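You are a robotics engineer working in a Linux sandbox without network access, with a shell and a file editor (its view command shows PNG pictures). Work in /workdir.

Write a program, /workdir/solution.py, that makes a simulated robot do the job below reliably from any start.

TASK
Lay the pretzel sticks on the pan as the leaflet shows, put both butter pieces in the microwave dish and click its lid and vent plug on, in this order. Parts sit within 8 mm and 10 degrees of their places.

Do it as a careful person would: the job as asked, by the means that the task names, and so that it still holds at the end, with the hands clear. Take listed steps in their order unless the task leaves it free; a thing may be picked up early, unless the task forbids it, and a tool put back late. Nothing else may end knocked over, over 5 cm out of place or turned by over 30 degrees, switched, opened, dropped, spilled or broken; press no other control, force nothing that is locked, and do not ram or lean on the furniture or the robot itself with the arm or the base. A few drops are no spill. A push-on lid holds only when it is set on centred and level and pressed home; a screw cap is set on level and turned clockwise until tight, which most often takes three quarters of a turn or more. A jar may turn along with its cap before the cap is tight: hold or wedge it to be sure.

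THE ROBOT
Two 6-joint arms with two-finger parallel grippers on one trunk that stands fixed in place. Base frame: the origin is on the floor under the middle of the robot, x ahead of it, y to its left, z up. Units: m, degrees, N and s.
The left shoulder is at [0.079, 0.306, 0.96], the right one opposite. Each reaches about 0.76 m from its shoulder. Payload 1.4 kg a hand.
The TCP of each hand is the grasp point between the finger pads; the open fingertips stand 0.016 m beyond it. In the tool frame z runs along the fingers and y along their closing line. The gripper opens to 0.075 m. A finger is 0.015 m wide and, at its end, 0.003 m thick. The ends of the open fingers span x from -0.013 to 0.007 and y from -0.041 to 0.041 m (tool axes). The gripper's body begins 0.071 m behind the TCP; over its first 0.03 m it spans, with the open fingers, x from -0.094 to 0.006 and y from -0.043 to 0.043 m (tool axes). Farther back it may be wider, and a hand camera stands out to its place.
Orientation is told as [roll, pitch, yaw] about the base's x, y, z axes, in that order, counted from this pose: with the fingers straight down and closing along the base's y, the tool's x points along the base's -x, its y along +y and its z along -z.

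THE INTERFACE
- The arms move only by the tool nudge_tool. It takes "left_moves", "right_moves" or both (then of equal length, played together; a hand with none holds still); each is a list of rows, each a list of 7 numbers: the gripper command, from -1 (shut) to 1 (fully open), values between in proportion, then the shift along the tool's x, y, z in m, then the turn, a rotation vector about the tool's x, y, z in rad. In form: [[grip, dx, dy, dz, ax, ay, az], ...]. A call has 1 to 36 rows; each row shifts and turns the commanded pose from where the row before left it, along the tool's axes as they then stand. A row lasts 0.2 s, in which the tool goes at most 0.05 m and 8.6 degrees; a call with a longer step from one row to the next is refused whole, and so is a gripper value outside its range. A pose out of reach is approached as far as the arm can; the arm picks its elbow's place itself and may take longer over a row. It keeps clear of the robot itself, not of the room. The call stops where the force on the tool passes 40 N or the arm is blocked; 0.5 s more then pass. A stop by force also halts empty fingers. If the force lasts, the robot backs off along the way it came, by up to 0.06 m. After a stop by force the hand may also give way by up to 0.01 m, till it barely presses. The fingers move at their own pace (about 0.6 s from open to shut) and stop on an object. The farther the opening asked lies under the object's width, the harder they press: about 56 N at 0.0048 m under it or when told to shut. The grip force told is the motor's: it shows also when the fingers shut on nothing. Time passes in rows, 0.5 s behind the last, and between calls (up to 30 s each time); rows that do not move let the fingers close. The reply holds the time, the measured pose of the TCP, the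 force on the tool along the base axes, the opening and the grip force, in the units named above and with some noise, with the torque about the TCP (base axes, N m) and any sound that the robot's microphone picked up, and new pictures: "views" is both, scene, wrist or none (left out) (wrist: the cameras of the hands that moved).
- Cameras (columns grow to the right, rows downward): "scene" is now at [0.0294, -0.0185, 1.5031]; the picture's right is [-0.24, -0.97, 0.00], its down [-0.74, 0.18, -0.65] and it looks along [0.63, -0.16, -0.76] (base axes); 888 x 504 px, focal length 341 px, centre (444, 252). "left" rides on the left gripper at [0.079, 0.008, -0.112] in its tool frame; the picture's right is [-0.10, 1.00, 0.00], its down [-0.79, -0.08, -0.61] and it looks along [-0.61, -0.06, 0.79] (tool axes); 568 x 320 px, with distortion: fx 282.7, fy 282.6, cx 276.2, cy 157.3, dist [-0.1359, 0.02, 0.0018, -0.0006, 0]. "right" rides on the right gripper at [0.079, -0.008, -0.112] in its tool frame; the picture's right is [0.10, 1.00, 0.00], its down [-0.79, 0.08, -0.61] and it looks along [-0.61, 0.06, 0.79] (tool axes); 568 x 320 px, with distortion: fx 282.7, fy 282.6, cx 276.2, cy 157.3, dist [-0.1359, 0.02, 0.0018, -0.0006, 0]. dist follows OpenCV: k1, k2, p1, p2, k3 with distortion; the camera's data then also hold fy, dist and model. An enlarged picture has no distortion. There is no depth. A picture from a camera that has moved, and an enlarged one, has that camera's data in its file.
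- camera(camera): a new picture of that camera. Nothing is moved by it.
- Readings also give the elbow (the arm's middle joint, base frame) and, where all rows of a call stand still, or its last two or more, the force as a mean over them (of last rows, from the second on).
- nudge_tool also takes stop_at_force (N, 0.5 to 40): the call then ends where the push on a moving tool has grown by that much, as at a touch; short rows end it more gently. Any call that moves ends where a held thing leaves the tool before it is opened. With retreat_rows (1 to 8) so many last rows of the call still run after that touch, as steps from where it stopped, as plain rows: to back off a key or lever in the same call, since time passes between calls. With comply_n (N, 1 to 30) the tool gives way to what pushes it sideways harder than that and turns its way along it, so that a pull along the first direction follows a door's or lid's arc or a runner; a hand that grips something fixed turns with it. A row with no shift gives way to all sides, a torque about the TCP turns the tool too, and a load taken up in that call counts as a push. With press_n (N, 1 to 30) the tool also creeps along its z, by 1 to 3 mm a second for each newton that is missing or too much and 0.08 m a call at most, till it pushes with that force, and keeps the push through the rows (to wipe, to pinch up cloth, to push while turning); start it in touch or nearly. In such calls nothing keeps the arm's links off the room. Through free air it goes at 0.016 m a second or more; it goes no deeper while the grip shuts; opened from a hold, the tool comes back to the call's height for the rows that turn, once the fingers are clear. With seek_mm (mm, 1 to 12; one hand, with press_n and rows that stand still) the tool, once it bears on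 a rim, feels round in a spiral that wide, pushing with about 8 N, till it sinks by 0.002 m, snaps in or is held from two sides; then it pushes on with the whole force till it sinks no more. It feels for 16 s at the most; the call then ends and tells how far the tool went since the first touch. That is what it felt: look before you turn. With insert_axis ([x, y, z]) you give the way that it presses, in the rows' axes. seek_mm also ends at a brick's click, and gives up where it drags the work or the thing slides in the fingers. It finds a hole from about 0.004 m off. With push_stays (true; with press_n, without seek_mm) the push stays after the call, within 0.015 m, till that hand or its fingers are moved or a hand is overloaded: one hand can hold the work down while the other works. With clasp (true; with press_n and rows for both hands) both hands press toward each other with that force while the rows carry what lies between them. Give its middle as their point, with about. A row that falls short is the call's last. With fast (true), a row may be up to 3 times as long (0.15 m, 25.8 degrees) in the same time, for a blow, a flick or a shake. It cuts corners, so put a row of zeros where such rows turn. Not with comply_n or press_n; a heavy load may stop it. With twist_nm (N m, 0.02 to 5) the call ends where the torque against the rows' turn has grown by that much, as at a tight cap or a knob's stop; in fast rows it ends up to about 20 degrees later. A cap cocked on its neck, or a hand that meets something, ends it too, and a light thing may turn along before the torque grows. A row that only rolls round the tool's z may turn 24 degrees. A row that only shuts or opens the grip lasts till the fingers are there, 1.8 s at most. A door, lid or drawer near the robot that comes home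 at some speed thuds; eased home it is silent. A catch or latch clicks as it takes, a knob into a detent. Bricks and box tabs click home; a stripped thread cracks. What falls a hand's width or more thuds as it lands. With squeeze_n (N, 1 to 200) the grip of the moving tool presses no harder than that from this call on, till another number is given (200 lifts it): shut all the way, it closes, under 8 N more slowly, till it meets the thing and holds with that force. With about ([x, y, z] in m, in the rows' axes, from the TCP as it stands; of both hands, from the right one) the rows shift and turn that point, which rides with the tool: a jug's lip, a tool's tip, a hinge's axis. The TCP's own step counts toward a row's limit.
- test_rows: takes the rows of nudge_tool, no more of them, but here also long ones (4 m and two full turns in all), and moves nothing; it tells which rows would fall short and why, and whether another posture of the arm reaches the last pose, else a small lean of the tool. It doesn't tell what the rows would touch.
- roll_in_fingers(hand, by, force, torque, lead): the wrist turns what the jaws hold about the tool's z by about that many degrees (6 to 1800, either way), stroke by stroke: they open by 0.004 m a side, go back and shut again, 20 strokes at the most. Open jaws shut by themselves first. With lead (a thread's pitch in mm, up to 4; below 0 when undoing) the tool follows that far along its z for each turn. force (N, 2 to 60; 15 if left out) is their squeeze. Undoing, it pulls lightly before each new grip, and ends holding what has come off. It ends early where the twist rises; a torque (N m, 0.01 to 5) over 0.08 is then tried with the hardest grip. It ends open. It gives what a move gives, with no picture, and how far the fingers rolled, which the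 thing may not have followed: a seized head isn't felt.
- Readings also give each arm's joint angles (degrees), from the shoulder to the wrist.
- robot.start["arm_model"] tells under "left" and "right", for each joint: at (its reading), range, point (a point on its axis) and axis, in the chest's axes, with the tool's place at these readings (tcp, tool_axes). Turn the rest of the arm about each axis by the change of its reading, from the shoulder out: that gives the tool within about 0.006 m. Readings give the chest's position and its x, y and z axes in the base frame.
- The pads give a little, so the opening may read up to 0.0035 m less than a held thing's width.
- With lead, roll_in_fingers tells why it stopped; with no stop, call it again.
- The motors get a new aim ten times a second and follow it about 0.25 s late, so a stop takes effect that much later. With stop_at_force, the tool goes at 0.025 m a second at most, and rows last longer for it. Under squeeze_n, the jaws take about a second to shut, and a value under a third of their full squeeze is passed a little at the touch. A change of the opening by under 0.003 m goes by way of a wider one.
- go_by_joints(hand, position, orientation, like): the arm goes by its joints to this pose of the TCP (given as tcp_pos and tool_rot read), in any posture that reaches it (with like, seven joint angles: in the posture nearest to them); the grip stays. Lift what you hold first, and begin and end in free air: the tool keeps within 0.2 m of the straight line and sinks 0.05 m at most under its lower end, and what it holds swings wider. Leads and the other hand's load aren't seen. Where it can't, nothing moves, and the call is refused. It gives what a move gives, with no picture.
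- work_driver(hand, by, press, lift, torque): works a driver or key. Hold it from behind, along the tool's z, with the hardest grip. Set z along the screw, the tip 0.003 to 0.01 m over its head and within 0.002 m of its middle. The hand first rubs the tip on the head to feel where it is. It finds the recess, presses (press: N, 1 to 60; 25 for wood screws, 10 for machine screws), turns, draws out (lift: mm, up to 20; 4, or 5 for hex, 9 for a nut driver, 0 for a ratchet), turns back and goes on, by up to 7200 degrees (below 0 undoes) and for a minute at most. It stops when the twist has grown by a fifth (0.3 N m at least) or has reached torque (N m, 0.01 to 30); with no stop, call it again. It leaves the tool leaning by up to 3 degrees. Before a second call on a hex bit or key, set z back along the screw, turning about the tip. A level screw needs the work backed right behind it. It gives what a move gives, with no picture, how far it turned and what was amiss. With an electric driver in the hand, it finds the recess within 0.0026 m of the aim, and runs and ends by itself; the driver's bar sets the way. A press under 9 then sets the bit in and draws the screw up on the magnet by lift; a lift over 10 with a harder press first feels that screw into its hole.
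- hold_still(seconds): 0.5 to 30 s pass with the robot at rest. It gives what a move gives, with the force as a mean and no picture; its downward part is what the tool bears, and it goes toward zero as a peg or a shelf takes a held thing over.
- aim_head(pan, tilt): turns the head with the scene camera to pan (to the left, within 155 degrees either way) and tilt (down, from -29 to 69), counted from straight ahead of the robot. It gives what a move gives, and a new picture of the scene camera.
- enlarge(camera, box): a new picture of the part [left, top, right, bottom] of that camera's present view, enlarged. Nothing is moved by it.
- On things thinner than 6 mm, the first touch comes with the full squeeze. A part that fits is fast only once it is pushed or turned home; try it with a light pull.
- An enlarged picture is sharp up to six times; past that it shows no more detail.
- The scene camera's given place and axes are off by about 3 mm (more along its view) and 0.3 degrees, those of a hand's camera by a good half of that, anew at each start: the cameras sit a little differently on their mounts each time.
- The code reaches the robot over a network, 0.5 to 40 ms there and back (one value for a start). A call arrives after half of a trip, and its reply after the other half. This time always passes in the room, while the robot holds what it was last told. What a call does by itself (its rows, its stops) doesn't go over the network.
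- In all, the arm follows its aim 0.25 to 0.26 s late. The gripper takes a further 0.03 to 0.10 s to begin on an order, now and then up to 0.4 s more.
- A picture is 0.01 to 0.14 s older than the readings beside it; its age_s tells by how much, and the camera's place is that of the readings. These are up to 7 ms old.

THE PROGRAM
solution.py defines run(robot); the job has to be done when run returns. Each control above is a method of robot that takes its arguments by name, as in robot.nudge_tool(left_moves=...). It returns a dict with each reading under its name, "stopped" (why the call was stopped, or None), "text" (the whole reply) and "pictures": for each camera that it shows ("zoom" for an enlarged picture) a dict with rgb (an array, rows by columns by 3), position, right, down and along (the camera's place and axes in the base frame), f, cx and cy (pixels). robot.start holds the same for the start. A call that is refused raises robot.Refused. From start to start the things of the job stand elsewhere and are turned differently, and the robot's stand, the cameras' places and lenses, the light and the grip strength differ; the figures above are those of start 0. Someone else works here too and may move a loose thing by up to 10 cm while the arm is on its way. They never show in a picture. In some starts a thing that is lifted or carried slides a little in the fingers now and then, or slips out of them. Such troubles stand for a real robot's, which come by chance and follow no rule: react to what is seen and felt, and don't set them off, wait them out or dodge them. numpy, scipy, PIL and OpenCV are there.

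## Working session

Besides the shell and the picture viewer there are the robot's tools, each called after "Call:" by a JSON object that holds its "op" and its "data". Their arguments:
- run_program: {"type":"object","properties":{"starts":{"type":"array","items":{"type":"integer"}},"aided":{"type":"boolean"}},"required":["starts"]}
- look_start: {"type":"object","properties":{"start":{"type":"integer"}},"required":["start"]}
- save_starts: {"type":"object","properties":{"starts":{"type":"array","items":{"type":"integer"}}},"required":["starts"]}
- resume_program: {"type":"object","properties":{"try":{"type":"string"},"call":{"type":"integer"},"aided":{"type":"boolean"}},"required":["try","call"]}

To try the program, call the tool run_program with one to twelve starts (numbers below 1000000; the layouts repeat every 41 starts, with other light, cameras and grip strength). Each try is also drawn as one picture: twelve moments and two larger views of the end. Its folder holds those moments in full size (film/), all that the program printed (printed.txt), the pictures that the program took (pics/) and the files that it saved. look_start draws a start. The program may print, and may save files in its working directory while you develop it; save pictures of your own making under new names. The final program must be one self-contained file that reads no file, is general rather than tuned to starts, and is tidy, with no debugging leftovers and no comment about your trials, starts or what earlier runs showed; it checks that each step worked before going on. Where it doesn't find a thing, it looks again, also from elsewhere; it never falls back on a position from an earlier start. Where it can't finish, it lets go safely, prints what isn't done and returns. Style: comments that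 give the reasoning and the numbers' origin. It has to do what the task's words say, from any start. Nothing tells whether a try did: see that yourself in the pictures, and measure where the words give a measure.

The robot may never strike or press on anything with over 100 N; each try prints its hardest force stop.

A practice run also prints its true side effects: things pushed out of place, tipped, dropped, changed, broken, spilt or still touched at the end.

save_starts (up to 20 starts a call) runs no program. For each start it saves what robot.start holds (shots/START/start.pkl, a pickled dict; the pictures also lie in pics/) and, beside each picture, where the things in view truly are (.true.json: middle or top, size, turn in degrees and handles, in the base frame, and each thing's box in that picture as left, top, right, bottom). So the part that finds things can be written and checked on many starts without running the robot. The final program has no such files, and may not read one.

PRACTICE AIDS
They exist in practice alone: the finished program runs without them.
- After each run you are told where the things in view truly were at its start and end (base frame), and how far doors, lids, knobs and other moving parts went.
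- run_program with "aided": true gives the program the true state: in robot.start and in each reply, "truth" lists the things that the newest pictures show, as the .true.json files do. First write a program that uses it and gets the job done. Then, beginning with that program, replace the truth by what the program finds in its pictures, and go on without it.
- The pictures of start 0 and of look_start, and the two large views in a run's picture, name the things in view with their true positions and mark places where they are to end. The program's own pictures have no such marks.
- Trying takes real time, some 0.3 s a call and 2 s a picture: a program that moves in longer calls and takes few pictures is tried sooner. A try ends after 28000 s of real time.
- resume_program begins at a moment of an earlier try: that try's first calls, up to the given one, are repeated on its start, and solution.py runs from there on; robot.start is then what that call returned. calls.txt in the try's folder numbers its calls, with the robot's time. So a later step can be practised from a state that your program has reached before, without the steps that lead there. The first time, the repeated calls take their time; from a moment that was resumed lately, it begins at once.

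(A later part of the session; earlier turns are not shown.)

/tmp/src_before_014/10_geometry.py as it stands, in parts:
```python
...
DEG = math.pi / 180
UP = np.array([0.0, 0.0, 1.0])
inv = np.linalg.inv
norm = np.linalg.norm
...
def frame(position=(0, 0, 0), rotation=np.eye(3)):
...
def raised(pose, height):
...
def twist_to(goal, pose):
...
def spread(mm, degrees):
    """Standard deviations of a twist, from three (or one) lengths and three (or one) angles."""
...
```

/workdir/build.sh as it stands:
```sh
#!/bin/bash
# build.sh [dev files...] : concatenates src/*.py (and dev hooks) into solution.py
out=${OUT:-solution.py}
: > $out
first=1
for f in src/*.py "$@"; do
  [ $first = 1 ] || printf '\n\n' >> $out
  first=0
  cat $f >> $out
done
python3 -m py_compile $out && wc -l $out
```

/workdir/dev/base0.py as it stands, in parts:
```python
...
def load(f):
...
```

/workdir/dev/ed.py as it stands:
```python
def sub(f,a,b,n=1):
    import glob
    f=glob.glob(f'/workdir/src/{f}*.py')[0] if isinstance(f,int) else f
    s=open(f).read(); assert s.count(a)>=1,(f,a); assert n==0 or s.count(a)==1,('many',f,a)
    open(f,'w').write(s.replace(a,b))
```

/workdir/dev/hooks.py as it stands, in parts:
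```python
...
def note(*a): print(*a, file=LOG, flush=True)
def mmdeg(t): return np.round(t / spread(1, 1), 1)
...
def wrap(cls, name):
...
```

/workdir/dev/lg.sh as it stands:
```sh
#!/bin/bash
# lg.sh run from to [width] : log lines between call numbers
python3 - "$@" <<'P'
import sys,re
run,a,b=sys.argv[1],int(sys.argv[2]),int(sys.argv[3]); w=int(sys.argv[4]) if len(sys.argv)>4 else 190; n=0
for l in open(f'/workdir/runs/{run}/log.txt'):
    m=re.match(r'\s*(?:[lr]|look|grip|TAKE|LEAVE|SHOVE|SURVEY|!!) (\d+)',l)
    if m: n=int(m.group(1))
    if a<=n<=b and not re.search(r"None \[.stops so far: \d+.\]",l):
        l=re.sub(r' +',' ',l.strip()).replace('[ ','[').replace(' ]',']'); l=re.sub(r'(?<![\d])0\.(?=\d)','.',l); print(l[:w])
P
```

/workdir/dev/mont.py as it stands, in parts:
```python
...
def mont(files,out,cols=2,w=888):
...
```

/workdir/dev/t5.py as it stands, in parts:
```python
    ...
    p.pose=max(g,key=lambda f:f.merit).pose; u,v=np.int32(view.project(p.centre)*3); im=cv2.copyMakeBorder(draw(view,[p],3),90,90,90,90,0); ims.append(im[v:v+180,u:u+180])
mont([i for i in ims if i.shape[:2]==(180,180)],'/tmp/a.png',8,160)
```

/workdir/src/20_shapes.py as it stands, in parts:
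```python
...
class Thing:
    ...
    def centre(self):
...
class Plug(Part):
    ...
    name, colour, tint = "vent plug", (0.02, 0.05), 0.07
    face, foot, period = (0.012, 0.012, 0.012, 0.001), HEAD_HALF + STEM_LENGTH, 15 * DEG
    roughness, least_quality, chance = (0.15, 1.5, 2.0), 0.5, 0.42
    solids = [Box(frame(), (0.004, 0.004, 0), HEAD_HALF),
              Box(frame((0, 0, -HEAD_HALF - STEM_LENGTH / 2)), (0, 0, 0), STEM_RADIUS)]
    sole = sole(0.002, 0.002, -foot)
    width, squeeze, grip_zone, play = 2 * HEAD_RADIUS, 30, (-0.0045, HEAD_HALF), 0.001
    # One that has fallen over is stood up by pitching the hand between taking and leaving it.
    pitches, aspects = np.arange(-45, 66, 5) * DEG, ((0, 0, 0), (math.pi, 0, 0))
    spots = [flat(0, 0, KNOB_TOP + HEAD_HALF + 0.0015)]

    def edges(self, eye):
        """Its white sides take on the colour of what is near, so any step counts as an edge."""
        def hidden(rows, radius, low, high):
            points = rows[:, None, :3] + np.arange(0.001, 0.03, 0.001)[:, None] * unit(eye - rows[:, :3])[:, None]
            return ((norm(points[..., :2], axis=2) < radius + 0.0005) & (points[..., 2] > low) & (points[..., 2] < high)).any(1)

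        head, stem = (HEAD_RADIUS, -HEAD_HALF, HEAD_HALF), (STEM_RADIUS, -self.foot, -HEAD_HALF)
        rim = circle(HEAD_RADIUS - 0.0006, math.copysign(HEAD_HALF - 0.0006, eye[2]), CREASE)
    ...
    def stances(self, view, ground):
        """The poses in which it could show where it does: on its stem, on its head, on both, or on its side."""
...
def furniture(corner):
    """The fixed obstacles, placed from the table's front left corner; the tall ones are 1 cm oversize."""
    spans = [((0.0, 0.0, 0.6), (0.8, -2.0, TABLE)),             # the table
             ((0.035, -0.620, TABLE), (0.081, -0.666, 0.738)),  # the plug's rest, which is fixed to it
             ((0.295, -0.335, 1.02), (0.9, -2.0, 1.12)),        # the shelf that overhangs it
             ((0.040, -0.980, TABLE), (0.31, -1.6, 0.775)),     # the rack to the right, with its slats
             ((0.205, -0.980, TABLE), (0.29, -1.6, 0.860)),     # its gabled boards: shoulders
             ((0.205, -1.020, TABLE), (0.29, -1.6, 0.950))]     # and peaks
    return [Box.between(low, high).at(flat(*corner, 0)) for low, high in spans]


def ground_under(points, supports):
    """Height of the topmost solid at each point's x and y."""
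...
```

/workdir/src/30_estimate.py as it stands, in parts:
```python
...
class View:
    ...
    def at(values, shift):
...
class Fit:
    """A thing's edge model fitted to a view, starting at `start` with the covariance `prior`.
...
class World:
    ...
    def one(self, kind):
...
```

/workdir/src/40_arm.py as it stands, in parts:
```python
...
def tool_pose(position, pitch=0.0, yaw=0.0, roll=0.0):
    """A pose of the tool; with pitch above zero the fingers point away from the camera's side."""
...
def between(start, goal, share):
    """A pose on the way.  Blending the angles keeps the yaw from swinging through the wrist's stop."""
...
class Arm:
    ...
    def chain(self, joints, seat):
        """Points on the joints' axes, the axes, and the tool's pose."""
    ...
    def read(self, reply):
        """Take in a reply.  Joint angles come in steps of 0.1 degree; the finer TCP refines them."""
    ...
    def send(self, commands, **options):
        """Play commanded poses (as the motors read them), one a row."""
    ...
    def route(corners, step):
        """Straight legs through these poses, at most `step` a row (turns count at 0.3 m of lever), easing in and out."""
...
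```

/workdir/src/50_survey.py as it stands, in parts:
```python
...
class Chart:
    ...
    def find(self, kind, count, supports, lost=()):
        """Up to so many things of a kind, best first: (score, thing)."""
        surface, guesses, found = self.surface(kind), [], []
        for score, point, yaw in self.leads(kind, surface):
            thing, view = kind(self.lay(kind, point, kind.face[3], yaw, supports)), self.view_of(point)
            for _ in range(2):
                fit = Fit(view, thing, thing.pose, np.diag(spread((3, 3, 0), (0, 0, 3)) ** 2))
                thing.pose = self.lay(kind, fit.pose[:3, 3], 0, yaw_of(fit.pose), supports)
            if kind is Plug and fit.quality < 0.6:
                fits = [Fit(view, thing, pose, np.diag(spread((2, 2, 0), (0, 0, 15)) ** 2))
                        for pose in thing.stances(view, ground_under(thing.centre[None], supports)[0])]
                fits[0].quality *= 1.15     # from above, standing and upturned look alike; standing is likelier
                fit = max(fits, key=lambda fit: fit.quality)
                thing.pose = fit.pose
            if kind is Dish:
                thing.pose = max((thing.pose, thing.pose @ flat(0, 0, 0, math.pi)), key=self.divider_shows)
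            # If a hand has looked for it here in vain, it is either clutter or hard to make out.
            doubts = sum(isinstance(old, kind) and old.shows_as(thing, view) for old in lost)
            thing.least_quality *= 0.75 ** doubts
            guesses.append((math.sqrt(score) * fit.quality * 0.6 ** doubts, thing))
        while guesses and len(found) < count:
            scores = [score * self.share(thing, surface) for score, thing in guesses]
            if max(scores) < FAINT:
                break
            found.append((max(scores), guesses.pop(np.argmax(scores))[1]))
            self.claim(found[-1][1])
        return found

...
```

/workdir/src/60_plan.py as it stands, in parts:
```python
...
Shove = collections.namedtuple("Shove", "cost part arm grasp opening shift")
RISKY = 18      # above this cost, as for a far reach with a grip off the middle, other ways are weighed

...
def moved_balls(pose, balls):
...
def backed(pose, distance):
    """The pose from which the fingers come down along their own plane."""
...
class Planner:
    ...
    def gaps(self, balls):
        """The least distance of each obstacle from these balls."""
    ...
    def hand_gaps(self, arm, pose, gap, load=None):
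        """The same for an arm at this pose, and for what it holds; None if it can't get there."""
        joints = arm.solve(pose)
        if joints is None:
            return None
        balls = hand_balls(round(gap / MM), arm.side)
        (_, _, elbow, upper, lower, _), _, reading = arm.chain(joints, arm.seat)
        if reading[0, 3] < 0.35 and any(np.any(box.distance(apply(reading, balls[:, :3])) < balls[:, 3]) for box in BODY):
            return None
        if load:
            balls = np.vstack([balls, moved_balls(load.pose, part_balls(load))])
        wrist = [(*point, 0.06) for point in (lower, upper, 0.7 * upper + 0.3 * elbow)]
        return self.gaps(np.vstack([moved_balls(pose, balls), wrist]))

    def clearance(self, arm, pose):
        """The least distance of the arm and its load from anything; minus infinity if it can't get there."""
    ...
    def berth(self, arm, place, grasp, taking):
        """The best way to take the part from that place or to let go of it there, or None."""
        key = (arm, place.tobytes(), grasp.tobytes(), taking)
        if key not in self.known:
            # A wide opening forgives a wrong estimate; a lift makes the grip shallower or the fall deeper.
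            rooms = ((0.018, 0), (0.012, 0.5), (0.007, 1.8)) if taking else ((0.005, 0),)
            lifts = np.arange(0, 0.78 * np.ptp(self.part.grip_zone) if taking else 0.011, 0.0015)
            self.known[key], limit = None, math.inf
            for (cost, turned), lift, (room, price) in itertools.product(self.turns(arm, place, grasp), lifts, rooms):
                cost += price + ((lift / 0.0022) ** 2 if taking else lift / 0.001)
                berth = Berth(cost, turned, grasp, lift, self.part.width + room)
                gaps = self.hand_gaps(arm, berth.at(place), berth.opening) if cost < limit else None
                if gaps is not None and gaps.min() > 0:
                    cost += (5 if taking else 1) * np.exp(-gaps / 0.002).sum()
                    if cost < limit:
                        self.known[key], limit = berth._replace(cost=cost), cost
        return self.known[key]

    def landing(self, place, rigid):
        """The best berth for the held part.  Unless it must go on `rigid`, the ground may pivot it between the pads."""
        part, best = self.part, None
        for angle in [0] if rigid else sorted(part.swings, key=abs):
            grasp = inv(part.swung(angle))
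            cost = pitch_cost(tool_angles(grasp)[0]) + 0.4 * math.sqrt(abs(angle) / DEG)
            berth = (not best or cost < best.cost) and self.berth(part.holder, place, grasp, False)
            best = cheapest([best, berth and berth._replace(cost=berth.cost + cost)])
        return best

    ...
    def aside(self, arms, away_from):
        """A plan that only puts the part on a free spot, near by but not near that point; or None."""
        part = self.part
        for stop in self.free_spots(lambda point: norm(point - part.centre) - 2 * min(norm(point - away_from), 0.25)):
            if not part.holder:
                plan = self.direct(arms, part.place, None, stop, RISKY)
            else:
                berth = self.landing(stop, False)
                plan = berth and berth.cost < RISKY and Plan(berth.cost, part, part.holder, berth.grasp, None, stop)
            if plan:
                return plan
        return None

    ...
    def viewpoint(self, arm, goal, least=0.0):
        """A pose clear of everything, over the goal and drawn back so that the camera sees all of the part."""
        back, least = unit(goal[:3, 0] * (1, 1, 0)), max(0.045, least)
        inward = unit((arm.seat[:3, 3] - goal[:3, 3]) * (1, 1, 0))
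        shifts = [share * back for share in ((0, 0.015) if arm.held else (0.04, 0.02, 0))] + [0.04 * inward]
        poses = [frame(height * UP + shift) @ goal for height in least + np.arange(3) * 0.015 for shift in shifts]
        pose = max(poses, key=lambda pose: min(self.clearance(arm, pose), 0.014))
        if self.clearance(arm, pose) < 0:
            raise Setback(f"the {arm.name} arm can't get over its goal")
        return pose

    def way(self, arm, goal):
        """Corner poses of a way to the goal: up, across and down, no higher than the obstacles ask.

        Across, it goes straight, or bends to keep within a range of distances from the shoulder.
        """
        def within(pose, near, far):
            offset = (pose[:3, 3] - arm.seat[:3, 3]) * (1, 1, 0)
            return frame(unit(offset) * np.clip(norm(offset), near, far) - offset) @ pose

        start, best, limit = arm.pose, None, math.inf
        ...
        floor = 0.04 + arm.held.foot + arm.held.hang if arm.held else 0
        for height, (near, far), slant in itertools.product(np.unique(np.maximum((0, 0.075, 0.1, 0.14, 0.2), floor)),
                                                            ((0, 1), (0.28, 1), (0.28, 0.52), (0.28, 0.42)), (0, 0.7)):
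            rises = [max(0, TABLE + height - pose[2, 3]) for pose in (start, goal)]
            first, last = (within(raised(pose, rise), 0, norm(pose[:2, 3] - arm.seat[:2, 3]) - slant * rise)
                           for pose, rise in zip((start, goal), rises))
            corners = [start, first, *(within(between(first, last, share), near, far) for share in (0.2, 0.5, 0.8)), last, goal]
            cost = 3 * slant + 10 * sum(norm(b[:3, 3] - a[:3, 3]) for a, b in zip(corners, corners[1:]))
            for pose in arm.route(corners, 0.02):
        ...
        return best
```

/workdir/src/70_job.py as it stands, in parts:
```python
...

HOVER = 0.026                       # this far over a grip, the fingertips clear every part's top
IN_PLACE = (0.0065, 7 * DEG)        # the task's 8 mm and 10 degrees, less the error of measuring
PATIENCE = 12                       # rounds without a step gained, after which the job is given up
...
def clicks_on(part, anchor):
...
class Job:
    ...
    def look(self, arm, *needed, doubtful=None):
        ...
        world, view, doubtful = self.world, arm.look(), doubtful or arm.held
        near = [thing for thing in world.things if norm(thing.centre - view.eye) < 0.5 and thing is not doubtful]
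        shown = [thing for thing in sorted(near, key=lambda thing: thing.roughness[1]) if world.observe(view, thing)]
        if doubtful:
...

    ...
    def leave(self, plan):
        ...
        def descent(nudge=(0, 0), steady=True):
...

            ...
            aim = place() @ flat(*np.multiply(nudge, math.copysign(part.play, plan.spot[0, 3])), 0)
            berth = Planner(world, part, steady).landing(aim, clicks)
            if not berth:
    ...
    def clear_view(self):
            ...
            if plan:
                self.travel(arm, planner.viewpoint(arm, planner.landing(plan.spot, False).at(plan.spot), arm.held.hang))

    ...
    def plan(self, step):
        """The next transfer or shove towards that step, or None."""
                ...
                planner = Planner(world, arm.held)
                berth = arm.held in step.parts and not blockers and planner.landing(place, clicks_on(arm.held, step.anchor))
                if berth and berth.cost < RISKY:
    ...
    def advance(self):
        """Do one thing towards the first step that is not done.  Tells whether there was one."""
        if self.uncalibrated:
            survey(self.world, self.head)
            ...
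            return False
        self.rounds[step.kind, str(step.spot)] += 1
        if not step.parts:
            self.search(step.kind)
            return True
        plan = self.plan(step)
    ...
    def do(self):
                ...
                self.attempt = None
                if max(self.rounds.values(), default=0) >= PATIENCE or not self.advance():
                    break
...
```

```bash
cd /workdir && python - <<'E'
exec(open('dev/ed.py').read())
sub(50,"""            if kind is Plug and fit.quality < 0.6:
                fits = [Fit(view, thing, pose, np.diag(spread((2, 2, 0), (0, 0, 15)) ** 2))
                        for pose in thing.stances(view, ground_under(thing.centre[None], supports)[0])]
                fits[0].quality *= 1.15     # from above, standing and upturned look alike; standing is likelier
                fit = max(fits, key=lambda fit: fit.quality)
                thing.pose = fit.pose
""","")
sub(20,"((0.295, -0.335, 1.02), (0.9, -2.0, 1.12)),        # the shelf that overhangs it","((0.332, -0.337, 1.018), (0.9, -2.0, 1.12)),       # the shelf that overhangs it")
sub(20,"the tall ones are 1 cm oversize","the tall ones are a little oversize")
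sub(60,"""        (_, _, elbow, upper, lower, _), _, reading = arm.chain(joints, arm.seat)""","""        (_, _, elbow, upper, lower, _), axes, reading = arm.chain(joints, arm.seat)""")
sub(60,"""        wrist = [(*point, 0.06) for point in (lower, upper, 0.7 * upper + 0.3 * elbow)]
        return self.gaps(np.vstack([moved_balls(pose, balls), wrist]))""","""        # The fifth joint's motor stands out in front of the wrist; it is what would meet the shelf.
        wrist = np.c_[[lower + 0.07 * arm.side * axes[4], lower, upper, 0.7 * upper + 0.3 * elbow], (0.037, 0.05, 0.05, 0.06)]
        return self.gaps(np.vstack([moved_balls(pose, balls), moved_balls(pose @ inv(reading), wrist)]))""")
sub(60,"""                if gaps is not None and gaps.min() > 0:
                    cost += (5 if taking else 1) * np.exp(-gaps / 0.002).sum()
                    if cost < limit:
                        self.known[key], limit = berth._replace(cost=cost), cost
""","""                if gaps is not None and gaps.min() > 0:
                    cost += (5 if taking else 1) * np.exp(-gaps / 0.002).sum()
                    above = self.hand_gaps(arm, backed(berth.at(place), HOVER), berth.opening) if cost < limit else None
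                    cost += math.inf if above is None else 10 * math.exp(-above.min() / 0.004)
                    if cost < limit:
                        self.known[key], limit = berth._replace(cost=cost), cost
""")
sub(70,"HOVER = 0.026                       # this far over a grip, the fingertips clear every part's top\n","")
sub(60,"RISKY = 18      #","HOVER = 0.026   # this far over a grip, the fingertips clear every part's top\nRISKY = 18      #")
sub(60,"""        shifts = [share * back for share in ((0, 0.015) if arm.held else (0.04, 0.02, 0))] + [0.04 * inward]
        poses = [frame(height * UP + shift) @ goal for height in least + np.arange(3) * 0.015 for shift in shifts]
        pose = max(poses, key=lambda pose: min(self.clearance(arm, pose), 0.014))
""","""        shifts = [share * back for share in ((0, 0.015) if arm.held else (0.04, 0.02, 0))] + [0.04 * inward]
        heights = least + np.array([0, 0.015, 0.03, HOVER - 0.045])     # the last is for under the shelf
        poses, hover = [frame(height * UP + shift) @ goal for height in heights for shift in shifts], raised(goal, HOVER)
        pose = max(poses, key=lambda pose: min(self.clearance(arm, pose), self.clearance(arm, between(pose, hover, 0.5)) + 0.006, 0.014))
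""")
sub(60,"((0, 1), (0.28, 1), (0.28, 0.52), (0.28, 0.42)), (0, 0.7)):","((0, 1), (0.28, 1), (0.28, 0.52), (0.28, 0.42)), (0, 0.7, 4)):")
sub(60,"- slant * rise)","- min(slant * rise, 0.12))")
sub(60,"cost = 3 * slant + 10","cost = 2.5 * math.sqrt(slant) + 10")
sub(60,"""    def landing(self, place, rigid):
        \"\"\"The best berth for the held part.  Unless it must go on `rigid`, the ground may pivot it between the pads.\"\"\"
        part, best = self.part, None
        for angle in [0] if rigid else sorted(part.swings, key=abs):""","""    def landing(self, place):
        \"\"\"The best berth for the held part.  If it is held lightly, the ground may pivot it between the pads.\"\"\"
        part, best = self.part, None
        for angle in sorted(part.swings, key=abs) if part.squeeze < 10 else [0]:""")
sub(60,"self.landing(stop, False)","self.landing(stop)")
sub(70,".landing(aim, clicks)",".landing(aim)")
sub(70,".landing(plan.spot, False)",".landing(plan.spot)")
sub(70,".landing(place, clicks_on(arm.held, step.anchor))",".landing(place)")
sub(20,"""    pitches, aspects = np.arange(-45, 66, 5) * DEG, ((0, 0, 0), (math.pi, 0, 0))
""","""    pitches, aspects = np.arange(-45, 66, 5) * DEG, ((0, 0, 0), (math.pi, 0, 0))
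    swings = np.arange(-8, 10) * 20 * DEG
""")
sub(70,"""        near = [thing for thing in world.things if norm(thing.centre - view.eye) < 0.5 and thing is not doubtful]
""","""        # Of the plug it isn't known which way up it is until it has been looked at from near.
        near = [thing for thing in world.things if norm(thing.centre - view.eye) < 0.5 and thing is not doubtful
                and (thing in needed or not isinstance(thing, Plug))]
""")
sub(70,"""        self.rounds[step.kind, str(step.spot)] += 1
""","""        self.rounds[step.kind, str(step.spot)] += 1
        if self.rounds[step.kind, str(step.spot)] > PATIENCE:
            return False
""")
sub(70,"if max(self.rounds.values(), default=0) >= PATIENCE or not self.advance():","if not self.advance():")
sub(70,"Tells whether there was one.\"\"\"\n        if self.uncal","Tells whether to go on.\"\"\"\n        if self.uncal")
E
cat > dev/x2.py <<'E'
@wrap(Job, 'do')
def _(old, s):
    r, a = s.robot, s.arms[1]
    def show(tag, rep): 
        note(tag, rep.get('clock'), [l for l in rep['text'].split('\n') if l and not l.startswith(('clock', 'left_', 'right_', 'chest', 'head'))], rep.get('right_tcp_pos'), rep.get('right_tool_rot')); return rep
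    def probe():
        for row in ([1, -.7, 0, 0, 0, 0, 0], [1, 0, 0, 0, 0, 0, 0]): note('   T', r.test_rows(right_moves=[row])['text'][:330].replace('\n', ' '))
    def sync(rep):
        rep2 = show('go', r.go_by_joints(hand='right', position=rep['right_tcp_pos'], orientation=rep['right_tool_rot'], like=rep['right_joint angles']))
        a.read(rep); a.command = a.reading; a.read(rep2)
    def wander():
        res = []
        for p in [(.3, -.3, .95), (.35, -.2, 1), (.3, -.3, .95), (.25, -.4, .9), (.3, -.3, .95)]:
            a.send(a.route([a.command, tool_pose(p, (p[0] - .3) * 3, (p[0] - .3) * 9, (p[0] - .3) * 2)], .03)); res.append(twist_to(a.reading, a.command))
        note('   mean residual', mmdeg((res[2] + res[4]) / 2), 'half diff', mmdeg((res[2] - res[4]) / 2))
    show('start', r.start); probe(); wander()
    sync(r.hold_still(seconds=.5)); wander()
    for k in range(2):
        rep = show('stop', r.nudge_tool(right_moves=[[1, -.03, 0.02, 0, 0, .1, 0]] * 4, stop_at_force=.5)); a.read(rep); a.command = a.reading
        if k: sync(rep)
        wander()
    rep = show('press', r.nudge_tool(right_moves=[[1, 0, 0, 0, 0, 0, 0]] * 4, press_n=5, insert_axis=[0.2, 0, 1], seek_mm=3)); sync(rep); wander()
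E
./build.sh dev/hooks.py dev/x2.py
```

```text
2273 solution.py
```

Call:
{"op": "run_program", "data": {"starts": [71], "aided": true}}

```text
start 71: the program ran to its end; ended at 62 s after 34 calls; force stops 0; side effects: none; picture: runs/021_start71/film.png
truly, at the start (base frame, m): fluted pan middle [0.635, -0.012, 0.734], turned -89.0 degrees; salted pretzel stick middle [0.565, 0.472, 0.751], turned 2.0 degrees; rye pretzel stick middle [0.571, 0.284, 0.751], turned 1.0 degrees; salted pretzel stick middle [0.57, 0.425, 0.751], turned 1.0 degrees; rye pretzel stick middle [0.562, 0.378, 0.751], turned 3.0 degrees; salted pretzel stick middle [0.567, 0.237, 0.751], turned 3.0 degrees; rye pretzel stick middle [0.577, 0.19, 0.751], turned 1.0 degrees; salted pretzel stick middle [0.572, 0.331, 0.751], turned 1.0 degrees; microwave dish middle [0.59, -0.305, 0.748], turned -90.0 degrees; whole butter stick middle [0.437, -0.352, 0.741], turned 85.0 degrees; half butter stick middle [0.513, -0.278, 0.747], turned 69.0 degrees; microwave dish lid middle [0.7, -0.306, 0.737], turned -85.0 degrees; vent plug middle [0.438, -0.175, 0.736], turned 100.0 degrees; dough board middle [0.569, 0.331, 0.732], turned -88.0 degrees; caddy handle middle [0.492, -0.555, 0.751], turned 0.0 degrees; caddy slat middle [0.547, -0.55, 0.753], turned -90.0 degrees
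truly, at the end (base frame, m): fluted pan middle [0.635, -0.012, 0.734], turned -89.0 degrees; salted pretzel stick middle [0.565, 0.472, 0.751], turned 2.0 degrees; rye pretzel stick middle [0.571, 0.284, 0.751], turned 1.0 degrees; salted pretzel stick middle [0.57, 0.425, 0.751], turned 1.0 degrees; rye pretzel stick middle [0.562, 0.378, 0.751], turned 3.0 degrees; salted pretzel stick middle [0.567, 0.237, 0.751], turned 3.0 degrees; rye pretzel stick middle [0.577, 0.19, 0.751], turned 1.0 degrees; salted pretzel stick middle [0.572, 0.331, 0.751], turned 1.0 degrees; microwave dish middle [0.59, -0.305, 0.748], turned -90.0 degrees; whole butter stick middle [0.437, -0.352, 0.741], turned 85.0 degrees; half butter stick middle [0.513, -0.278, 0.747], turned 69.0 degrees; microwave dish lid middle [0.7, -0.306, 0.737], turned -85.0 degrees; vent plug middle [0.438, -0.175, 0.736], turned 100.0 degrees; butter board middle [0.49, -0.305, 0.728], turned -90.0 degrees; dough board middle [0.569, 0.331, 0.732], turned -88.0 degrees; plug rest middle [0.477, -0.11, 0.731], turned -90.0 degrees
```

```bash
cd /workdir && cut -c1-420 runs/021*/log.txt; python dev/t2.py $(cat /tmp/set.txt) | grep -o "^[^ ]*\|Pl .*" | paste - - | sed 's/.*start//' | tr '\t\n' ' ;'
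```

```text
start 0.0 [] [0.2373, -0.4901, 1.0068] [-0.6, 0.2, -0.3]
   T right hand would fall short: row 1 (row 1: joint 4 at its end (1 is at the shoulder); short by 0.58 m and 0.0 degrees; no clear posture reaches the last pose from here)
   T every row is in reach
   mean residual [-0.4 -0.2 -2.   0.   0.5 -0. ] half diff [0.2 1.9 1.1 0.1 0.1 0.4]
go 12.0 [] [0.2992, -0.3026, 0.947] [-0.2, 0.3, -0.5]
   mean residual [-0.6  1.1 -1.8  0.1  0.5  0.1] half diff [ 0.8  1.3  1.6  0.3 -0.   0.3]
   !! 15 stopped in row 1 (right hand): the force on the tool changed by as much as was asked; the commanded pose now lies on the row's line, as far along as the tool got ["stopped in row 1 (right hand): the force on the tool changed by as much as was asked; the commanded pose now lies on the row's line, as far along as the tool got"]
stop 21.1 ["right joints allow a turn about the tool's z of: [120.0, -120.0]", "stopped in row 1 (right hand): the force on the tool changed by as much as was asked; the commanded pose now lies on the row's line, as far along as the tool got"] [0.2993, -0.3003, 0.9471] [-0.2, 0.3, -0.1]
   mean residual [-1.2  0.9  0.7  0.3  0.2  0.2] half diff [ 1.6  2.2  2.4  0.3 -0.1  0.4]
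   !! 21 stopped in row 1 (right hand): the force on the tool changed by as much as was asked; the commanded pose now lies on the row's line, as far along as the tool got ["stopped in row 1 (right hand): the force on the tool changed by as much as was asked; the commanded pose now lies on the row's line, as far along as the tool got"]
stop 30.3 ["right joints allow a turn about the tool's z of: [120.0, -120.0]", "stopped in row 1 (right hand): the force on the tool changed by as much as was asked; the commanded pose now lies on the row's line, as far along as the tool got"] [0.2979, -0.301, 0.9485] [-0.1, 0.3, -0.2]
go 31.1 [] [0.298, -0.3005, 0.9484] [-0.1, 0.3, -0.1]
   mean residual [-0.6  0.3 -2.7 -0.2  0.6  0. ] half diff [-0.5  1.6  0.8  0.3 -0.1  0.4]
press 52.0 ["right joints allow a turn about the tool's z of: [120.0, -120.0]"] [0.2858, -0.3009, 0.8737] [-0.3, -0.4, -0.1]
go 52.7 [] [0.2858, -0.3011, 0.8737] [-0.4, -0.4, -0.2]
   mean residual [-0.9  0.  -1.4  0.1  0.5 -0.1] half diff [-0.   1.4  0.1  0.4 -0.   0.3]
END calls 34 t=84 cpu 1
0 Pl 69/13;11 Pl 60/12;14 Pl 60/11;17 Pl 77/0;25 Pl 25/13;28 Pl 73/13;30 Pl 61/15;32 Pl 30/12;34 Pl 44/12;5 Pl 68/15;1 Pl 67/10;2 Pl 74/12;3 Pl 80/0;4 Pl 72/0;6 Pl 75/8;Traceback (most recent call last):
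  File "/workdir/dev/t2.py", line 38, in <module>
    for n,log,T in surveys(run):
                   ~~~~~~~^^^^^
  File "/workdir/dev/t2.py", line 11, in surveys
    head=[f for f,r in zip(files,shots) if r[1]=='aim_head'][0]
         ~~~~~~~~~~~~~~~~~~~~~~~~~~~~~~~~~~~~~~~~~~~~~~~~~~~^^^
IndexError: list index out of range
```

```bash
cd /workdir && grep -n "LEAVE.*half" runs/020_start44/log.txt | cut -c1-40; n=$(grep -m1 "LEAVE.*half" runs/020_start44/log.txt | cut -d' ' -f2); dev/lg.sh 020_start44 $((n-3)) $((n+22)) 135 | grep -v berth | sed 's/ gap.*//'; python - $n <<'E'
import sys; sys.path.insert(0,'dev')
from mont import *
import glob
n=int(sys.argv[1])
fs=[f for f in sorted(glob.glob(f'runs/020_start44/v*.jpg')) if n<=int(f[-7:-4])]
ims=[]
for f in [fs[i] for i in (0,1,2,3,6,9)]:
    im=cv2.imread(f)[20:380,200:700].copy(); cv2.putText(im,f[14:],(4,14),0,.5,(0,255,0),1); ims.append(im)
mont(ims,'/tmp/a.png',3,420)
E
```

```text
273:LEAVE 251 half butter stick dish (0.
326:LEAVE 298 half butter stick dish (0.
379:LEAVE 345 half butter stick None (0.
423:LEAVE 385 half butter stick dish (0.
r 248 n1 (.296 -.308 .762 p-25 y-29 r-2) miss [-2.2 .1 3.4 0. .6 -0.] F [-.6 .6 4.9]
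grip 249 (0,) {'squeeze_n': 7.8}
r 250 n3 (.293 -.308 .794 p-26 y-29 r-2) miss [.1 -.6 -1.8 -.1 -.1 -.2] F [.1 .1 -2.3]
look 251 d [.4 -.3 -.2 -.1 -.1 -0.] | Pan 60/.94/.9, BB 47/.83/.5, Plug 22/.30/.5, SS 26/.38/.9, SS 76/.51/1.3, RS 39/.50/2.2, RS 53/.5
LEAVE 251 half butter stick dish (.066 .000 .020 y0 t0) pivot 6
r 253 n36 (.379 -.499 .826 p-26 y96 r0) miss [-2.8 2.7 -5.3 .8 1.2 .6] F [-1.7 .8 .8]
look 254 d [-.1 .3 -.5 .1 .2 .1] | Lid 80/.84/1.3, ~Dish 43/.57/6.5, BB 37/.78/2.6, HB 24/.70/.3 | held [.1 -0. 0. -.1 -.1 .1]
r 255 n12 (.383 -.498 .820 p-16 y94 r0) miss [-.6 -.1 -.5 -.4 .3 .2] F [-1.9 1.4 .4]
r 256 n4 (.383 -.498 .788 p-16 y94 r0) miss [-1.4 .3 -.7 -.1 0. .2] F [-.2 .7 1.3]
look 257 d [-0. -.1 -.1 .1 -0. 0.] | Lid 68/.90/.1, ~Dish 62/.56/3.4, BB 42/.72/2.0, HB 24/.78/.2 | held [.2 -0. .1 -.1 -.1 .1]
r 258 n2 (.386 -.501 .785 p-17 y93 r0) miss [-1.7 .5 -1.6 .1 .3 0.] F [-3.6 1.6 .6]
r 259 n1 (.386 -.501 .785 p-17 y93 r0) miss [-.6 .1 -.2 .1 .2 -0.] F [0. -.1 -2.5]
r 260 n7 (.386 -.501 .764 p-17 y93 r0) miss [-1.9 -5.1 8.2 -1.2 .3 -.7] F [-1.8 .8 6.7]
r 261 n3 (.386 -.501 .764 p-17 y93 r0) miss [-1.3 -4.4 8.1 -1.7 .2 -.4] F [-1.9 .5 7.4]
r 262 n3 (.386 -.501 .764 p-17 y93 r0) miss [-.8 -4.3 8. -1.5 .4 -.4] F [-4.4 2.1 6.7]
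r 263 n3 (.386 -.501 .790 p-17 y93 r0) miss [.9 -1.5 .9 -.4 -0. -0.] F [.4 -.3 -2.6]
look 264 d [.2 .3 -.3 .1 .1 .1] | Lid 63/.90/.5, ~Dish 61/.60/3.8, BB 43/.74/3.4, HB 24/.80/.6 | held [.2 -.1 .1 -.2 -0. .1]
r 265 n2 (.389 -.504 .785 p-17 y93 r0) miss [-.1 1.4 -1.4 .1 .1 .3] F [-2.9 2.1 .6]
r 266 n1 (.389 -.504 .785 p-17 y93 r0) miss [.6 -.6 1.4 .1 .1 -.1] F [1.3 .1 -1.9]
r 267 n7 (.389 -.504 .764 p-17 y93 r0) miss [-2.4 -2.1 7.6 -.1 .2 -.3] F [-1.5 1.3 7.4]
r 268 n2 (.389 -.504 .764 p-17 y93 r0) miss [-1.9 -1.7 7.7 -.6 .4 -.2] F [-5.4 1.7 8.7]
r 269 n2 (.389 -.504 .764 p-17 y93 r0) miss [-1.8 -1.8 7.5 -.8 .4 -.2] F [-2.5 1.6 8.4]
r 270 n3 (.389 -.504 .790 p-17 y93 r0) miss [.8 .3 -1.3 .1 -.2 .3] F [1.2 -.5 -3.5]
SOUND half butter stick (-.002 -.000 .022 y-179 t154) -> (-.001 -.000 .021 y-180 t163)
look 271 d [-.1 0. -.1 0. .1 0.] | Lid 60/.90/.4, ~Dish 60/.59/1.1, BB 42/.80/3.6, HB 45/.79/.1 | held [1.6 -.1 -.4 -.6 9. -.3]
r 272 n3 (.394 -.502 .779 p-18 y94 r-0) miss [-3. -1.1 -3.2 .6 .4 -.3] F [-.2 -.3 1.]
r 273 n2 (.394 -.502 .779 p-18 y94 r-0) miss [.8 -.5 .5 .1 -.2 -.1] F [1.6 -1.3 -3.1]
```

View /tmp/a.png

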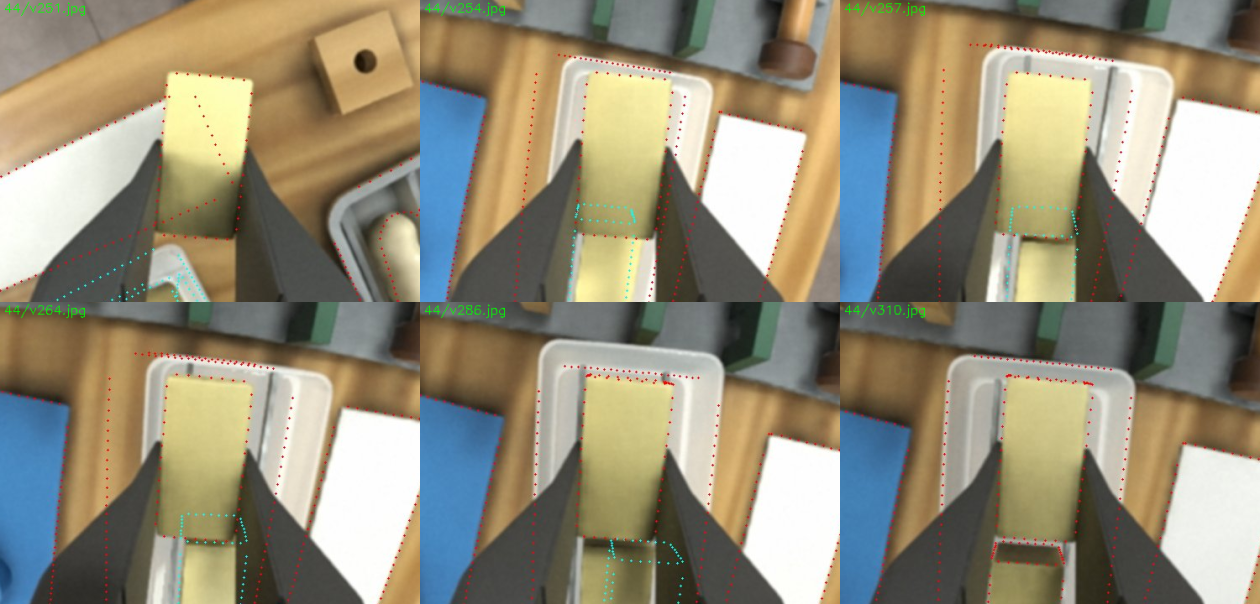

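```bash
cd /workdir && cat > dev/mv.py <<'E'
"""mv.py name run... : when the thing moved"""
import pickle,sys,numpy as np
for run in sys.argv[2:]:
    R,V=pickle.load(open(f'{run}/rec.pkl','rb')); last=None; out=[]; m=0
    for n,name,k,rep in R:
        for t in rep.get('truth',[]):
            if t['name']==sys.argv[1]:
                c=np.r_[np.array(t['centre'])*1e3,t['yaw']]
                if last is None: last=c
                if np.abs(c-last).max()>2.5: out.append('%d-%d:(%.0f %.0f %.0f y%.0f)'%(m,n,*(c-last))); last=c
                m=n
    print(run[5:],*out)
E
python dev/mv.py "microwave dish" runs/020_start*; python dev/mv.py "fluted pan" runs/020_start*; dev/lg.sh 020_start44 222 247 125 | grep -v berth | sed 's/ gap.*//'
```

```text
020_start44 52-53:(-11 -38 0 y0) 248-249:(-5 3 0 y-4) 262-263:(3 -2 0 y1) 271-272:(3 -1 0 y1) 273-274:(3 -1 0 y1) 281-282:(7 -4 1 y1) 329-330:(4 0 -1 y0)
020_start45
020_start55
020_start66 268-269:(0 -3 0 y1) 270-271:(0 -6 0 y0)
020_start69
020_start71 359-360:(-13 -3 0 y-5) 367-368:(-6 0 0 y-3) 386-387:(4 0 0 y0) 388-389:(-4 0 0 y0) 391-392:(-36 -2 0 y4)
020_start73 333-334:(4 0 0 y0) 352-353:(3 0 0 y0) 403-404:(3 -1 0 y1)
020_start8
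020_start44
020_start45
020_start55
020_start66
020_start69
020_start71
020_start73
020_start8
r 222 n1 (.288 -.454 .785 p15 y-90 r0) miss [.8 -1.4 .7 -.2 -.4 -.3] F [.9 .6 .1]
r 223 n1 (.288 -.454 .785 p15 y-90 r0) miss [.3 -1.4 .8 -.2 -.2 .1] F [-.4 -.3 .6]
r 224 n5 (.288 -.454 .762 p15 y-90 r0) miss [.6 .2 .9 0. -0. .2] F [.4 -.7 2.2]
grip 225 (0,) {'squeeze_n': 7.8}
r 226 n3 (.288 -.452 .787 p15 y-90 r0) miss [1. -.4 2.7 -.3 -.4 -0.] F [-1.1 -1. -2.4]
look 227 d [.1 0. .1 0. -0. -.1] | Lid 54/.71/.5, Dish 103/.92/.5, BB 21/.80/.8, WB 47/.69/.2 | held [-.1 0. 4.6 -0. -.5 .2]
LEAVE 227 whole butter stick dish (-.036 .000 .020 y0 t0) pivot -1
r 228 n7 (.370 -.400 .818 p15 y-85 r-0) miss [.5 .9 -.4 .2 0. 0.] F [-1.5 .6 .1]
look 229 d [.2 .3 .1 0. 0. -.1] | Lid 126/.91/.6, Dish 45/.95/.4, BB 69/.81/5.7, WB 47/.84/1.2 | held [-0. -.1 .1 .1 -.5 .1]
r 230 n5 (.370 -.402 .775 p14 y-84 r-0) miss [1.4 .8 1.3 -.4 -.1 .2] F [.2 1.3 .7]
look 231 d [.6 .5 -.2 .1 0. -0.] | Lid 111/.88/.9, Dish 56/.89/1.4, BB 70/.82/7.1, ~WB 48/.39/9.3 | held [-5. -.1 7. .2 -3.2 
r 232 n4 (.369 -.393 .778 p12 y-84 r-0) miss [1.7 -1.6 1.3 -.4 -.6 0.] F [1.3 .3 -3.8]
r 233 n1 (.369 -.393 .778 p12 y-84 r-0) miss [.6 -.7 .9 -0. -.2 0.] F [-1.7 .3 -.8]
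r 234 n5 (.369 -.393 .763 p12 y-84 r-0) miss [-.7 -.5 -.6 -.1 .1 -0.] F [-.6 -.6 .6]
grip 235 (.037,) {}
r 236 n5 (.368 -.394 .802 p12 y-85 r-0) miss [-1.5 .6 -.8 0. .3 0.] F [-.9 -.7 -2.2]
look 237 d [.3 -.5 0. -0. 0. -0.] | Lid 118/.90/.1, Dish 50/.94/2.4, BB 64/.77/4.6, WB 70/.83/4.2
left at [-1.4 2. -2.]
r 239 n11 (.200 -.500 .980 p10 y-25 r0) miss [2.3 2.3 4. -.3 -.3 .4] F [-.7 1.1 -2.]
SURVEY 241 15
TAKE 241 half butter stick (.288 -.305 .746 y152 t2) right cost 10.1 grasp (.010 .000 .015 p-25 y0 r0) to dish (.066 .000 .02
r 242 n9 (.261 -.290 .806 p-25 y-29 r-2) miss [-2. -.8 .9 -.2 .1 -.4] F [-1.6 -.7 1.1]
look 243 d [1.5 -.6 -.2 -.1 -.3 0.] | Pan 51/.96/2.1, Plug 66/.50/.5, SS 56/.23/2.4, ~RS 76/.52/4.4, RS 21/.56/2.6, HB 54/.78
r 244 n3 (.297 -.308 .788 p-25 y-29 r-2) miss [-1.6 -.2 -2.4 -.1 .2 -0.] F [-3.7 .5 2.2]
look 245 d [.5 -.2 -0. -.1 -.1 -0.] | Pan 56/.95/.8, BB 53/.85/.6, HB 40/.82/.8, SS 25/.44/1.4, SS 76/.50/1.7, RS 37/.36/2.8,
r 246 n4 (.296 -.308 .762 p-25 y-29 r-2) miss [-2.1 0. 3.7 .1 .6 .2] F [-2. .7 3.5]
r 247 n1 (.296 -.308 .762 p-25 y-29 r-2) miss [-2. .1 3.6 0. .6 -0.] F [-.5 .3 4.6]
```

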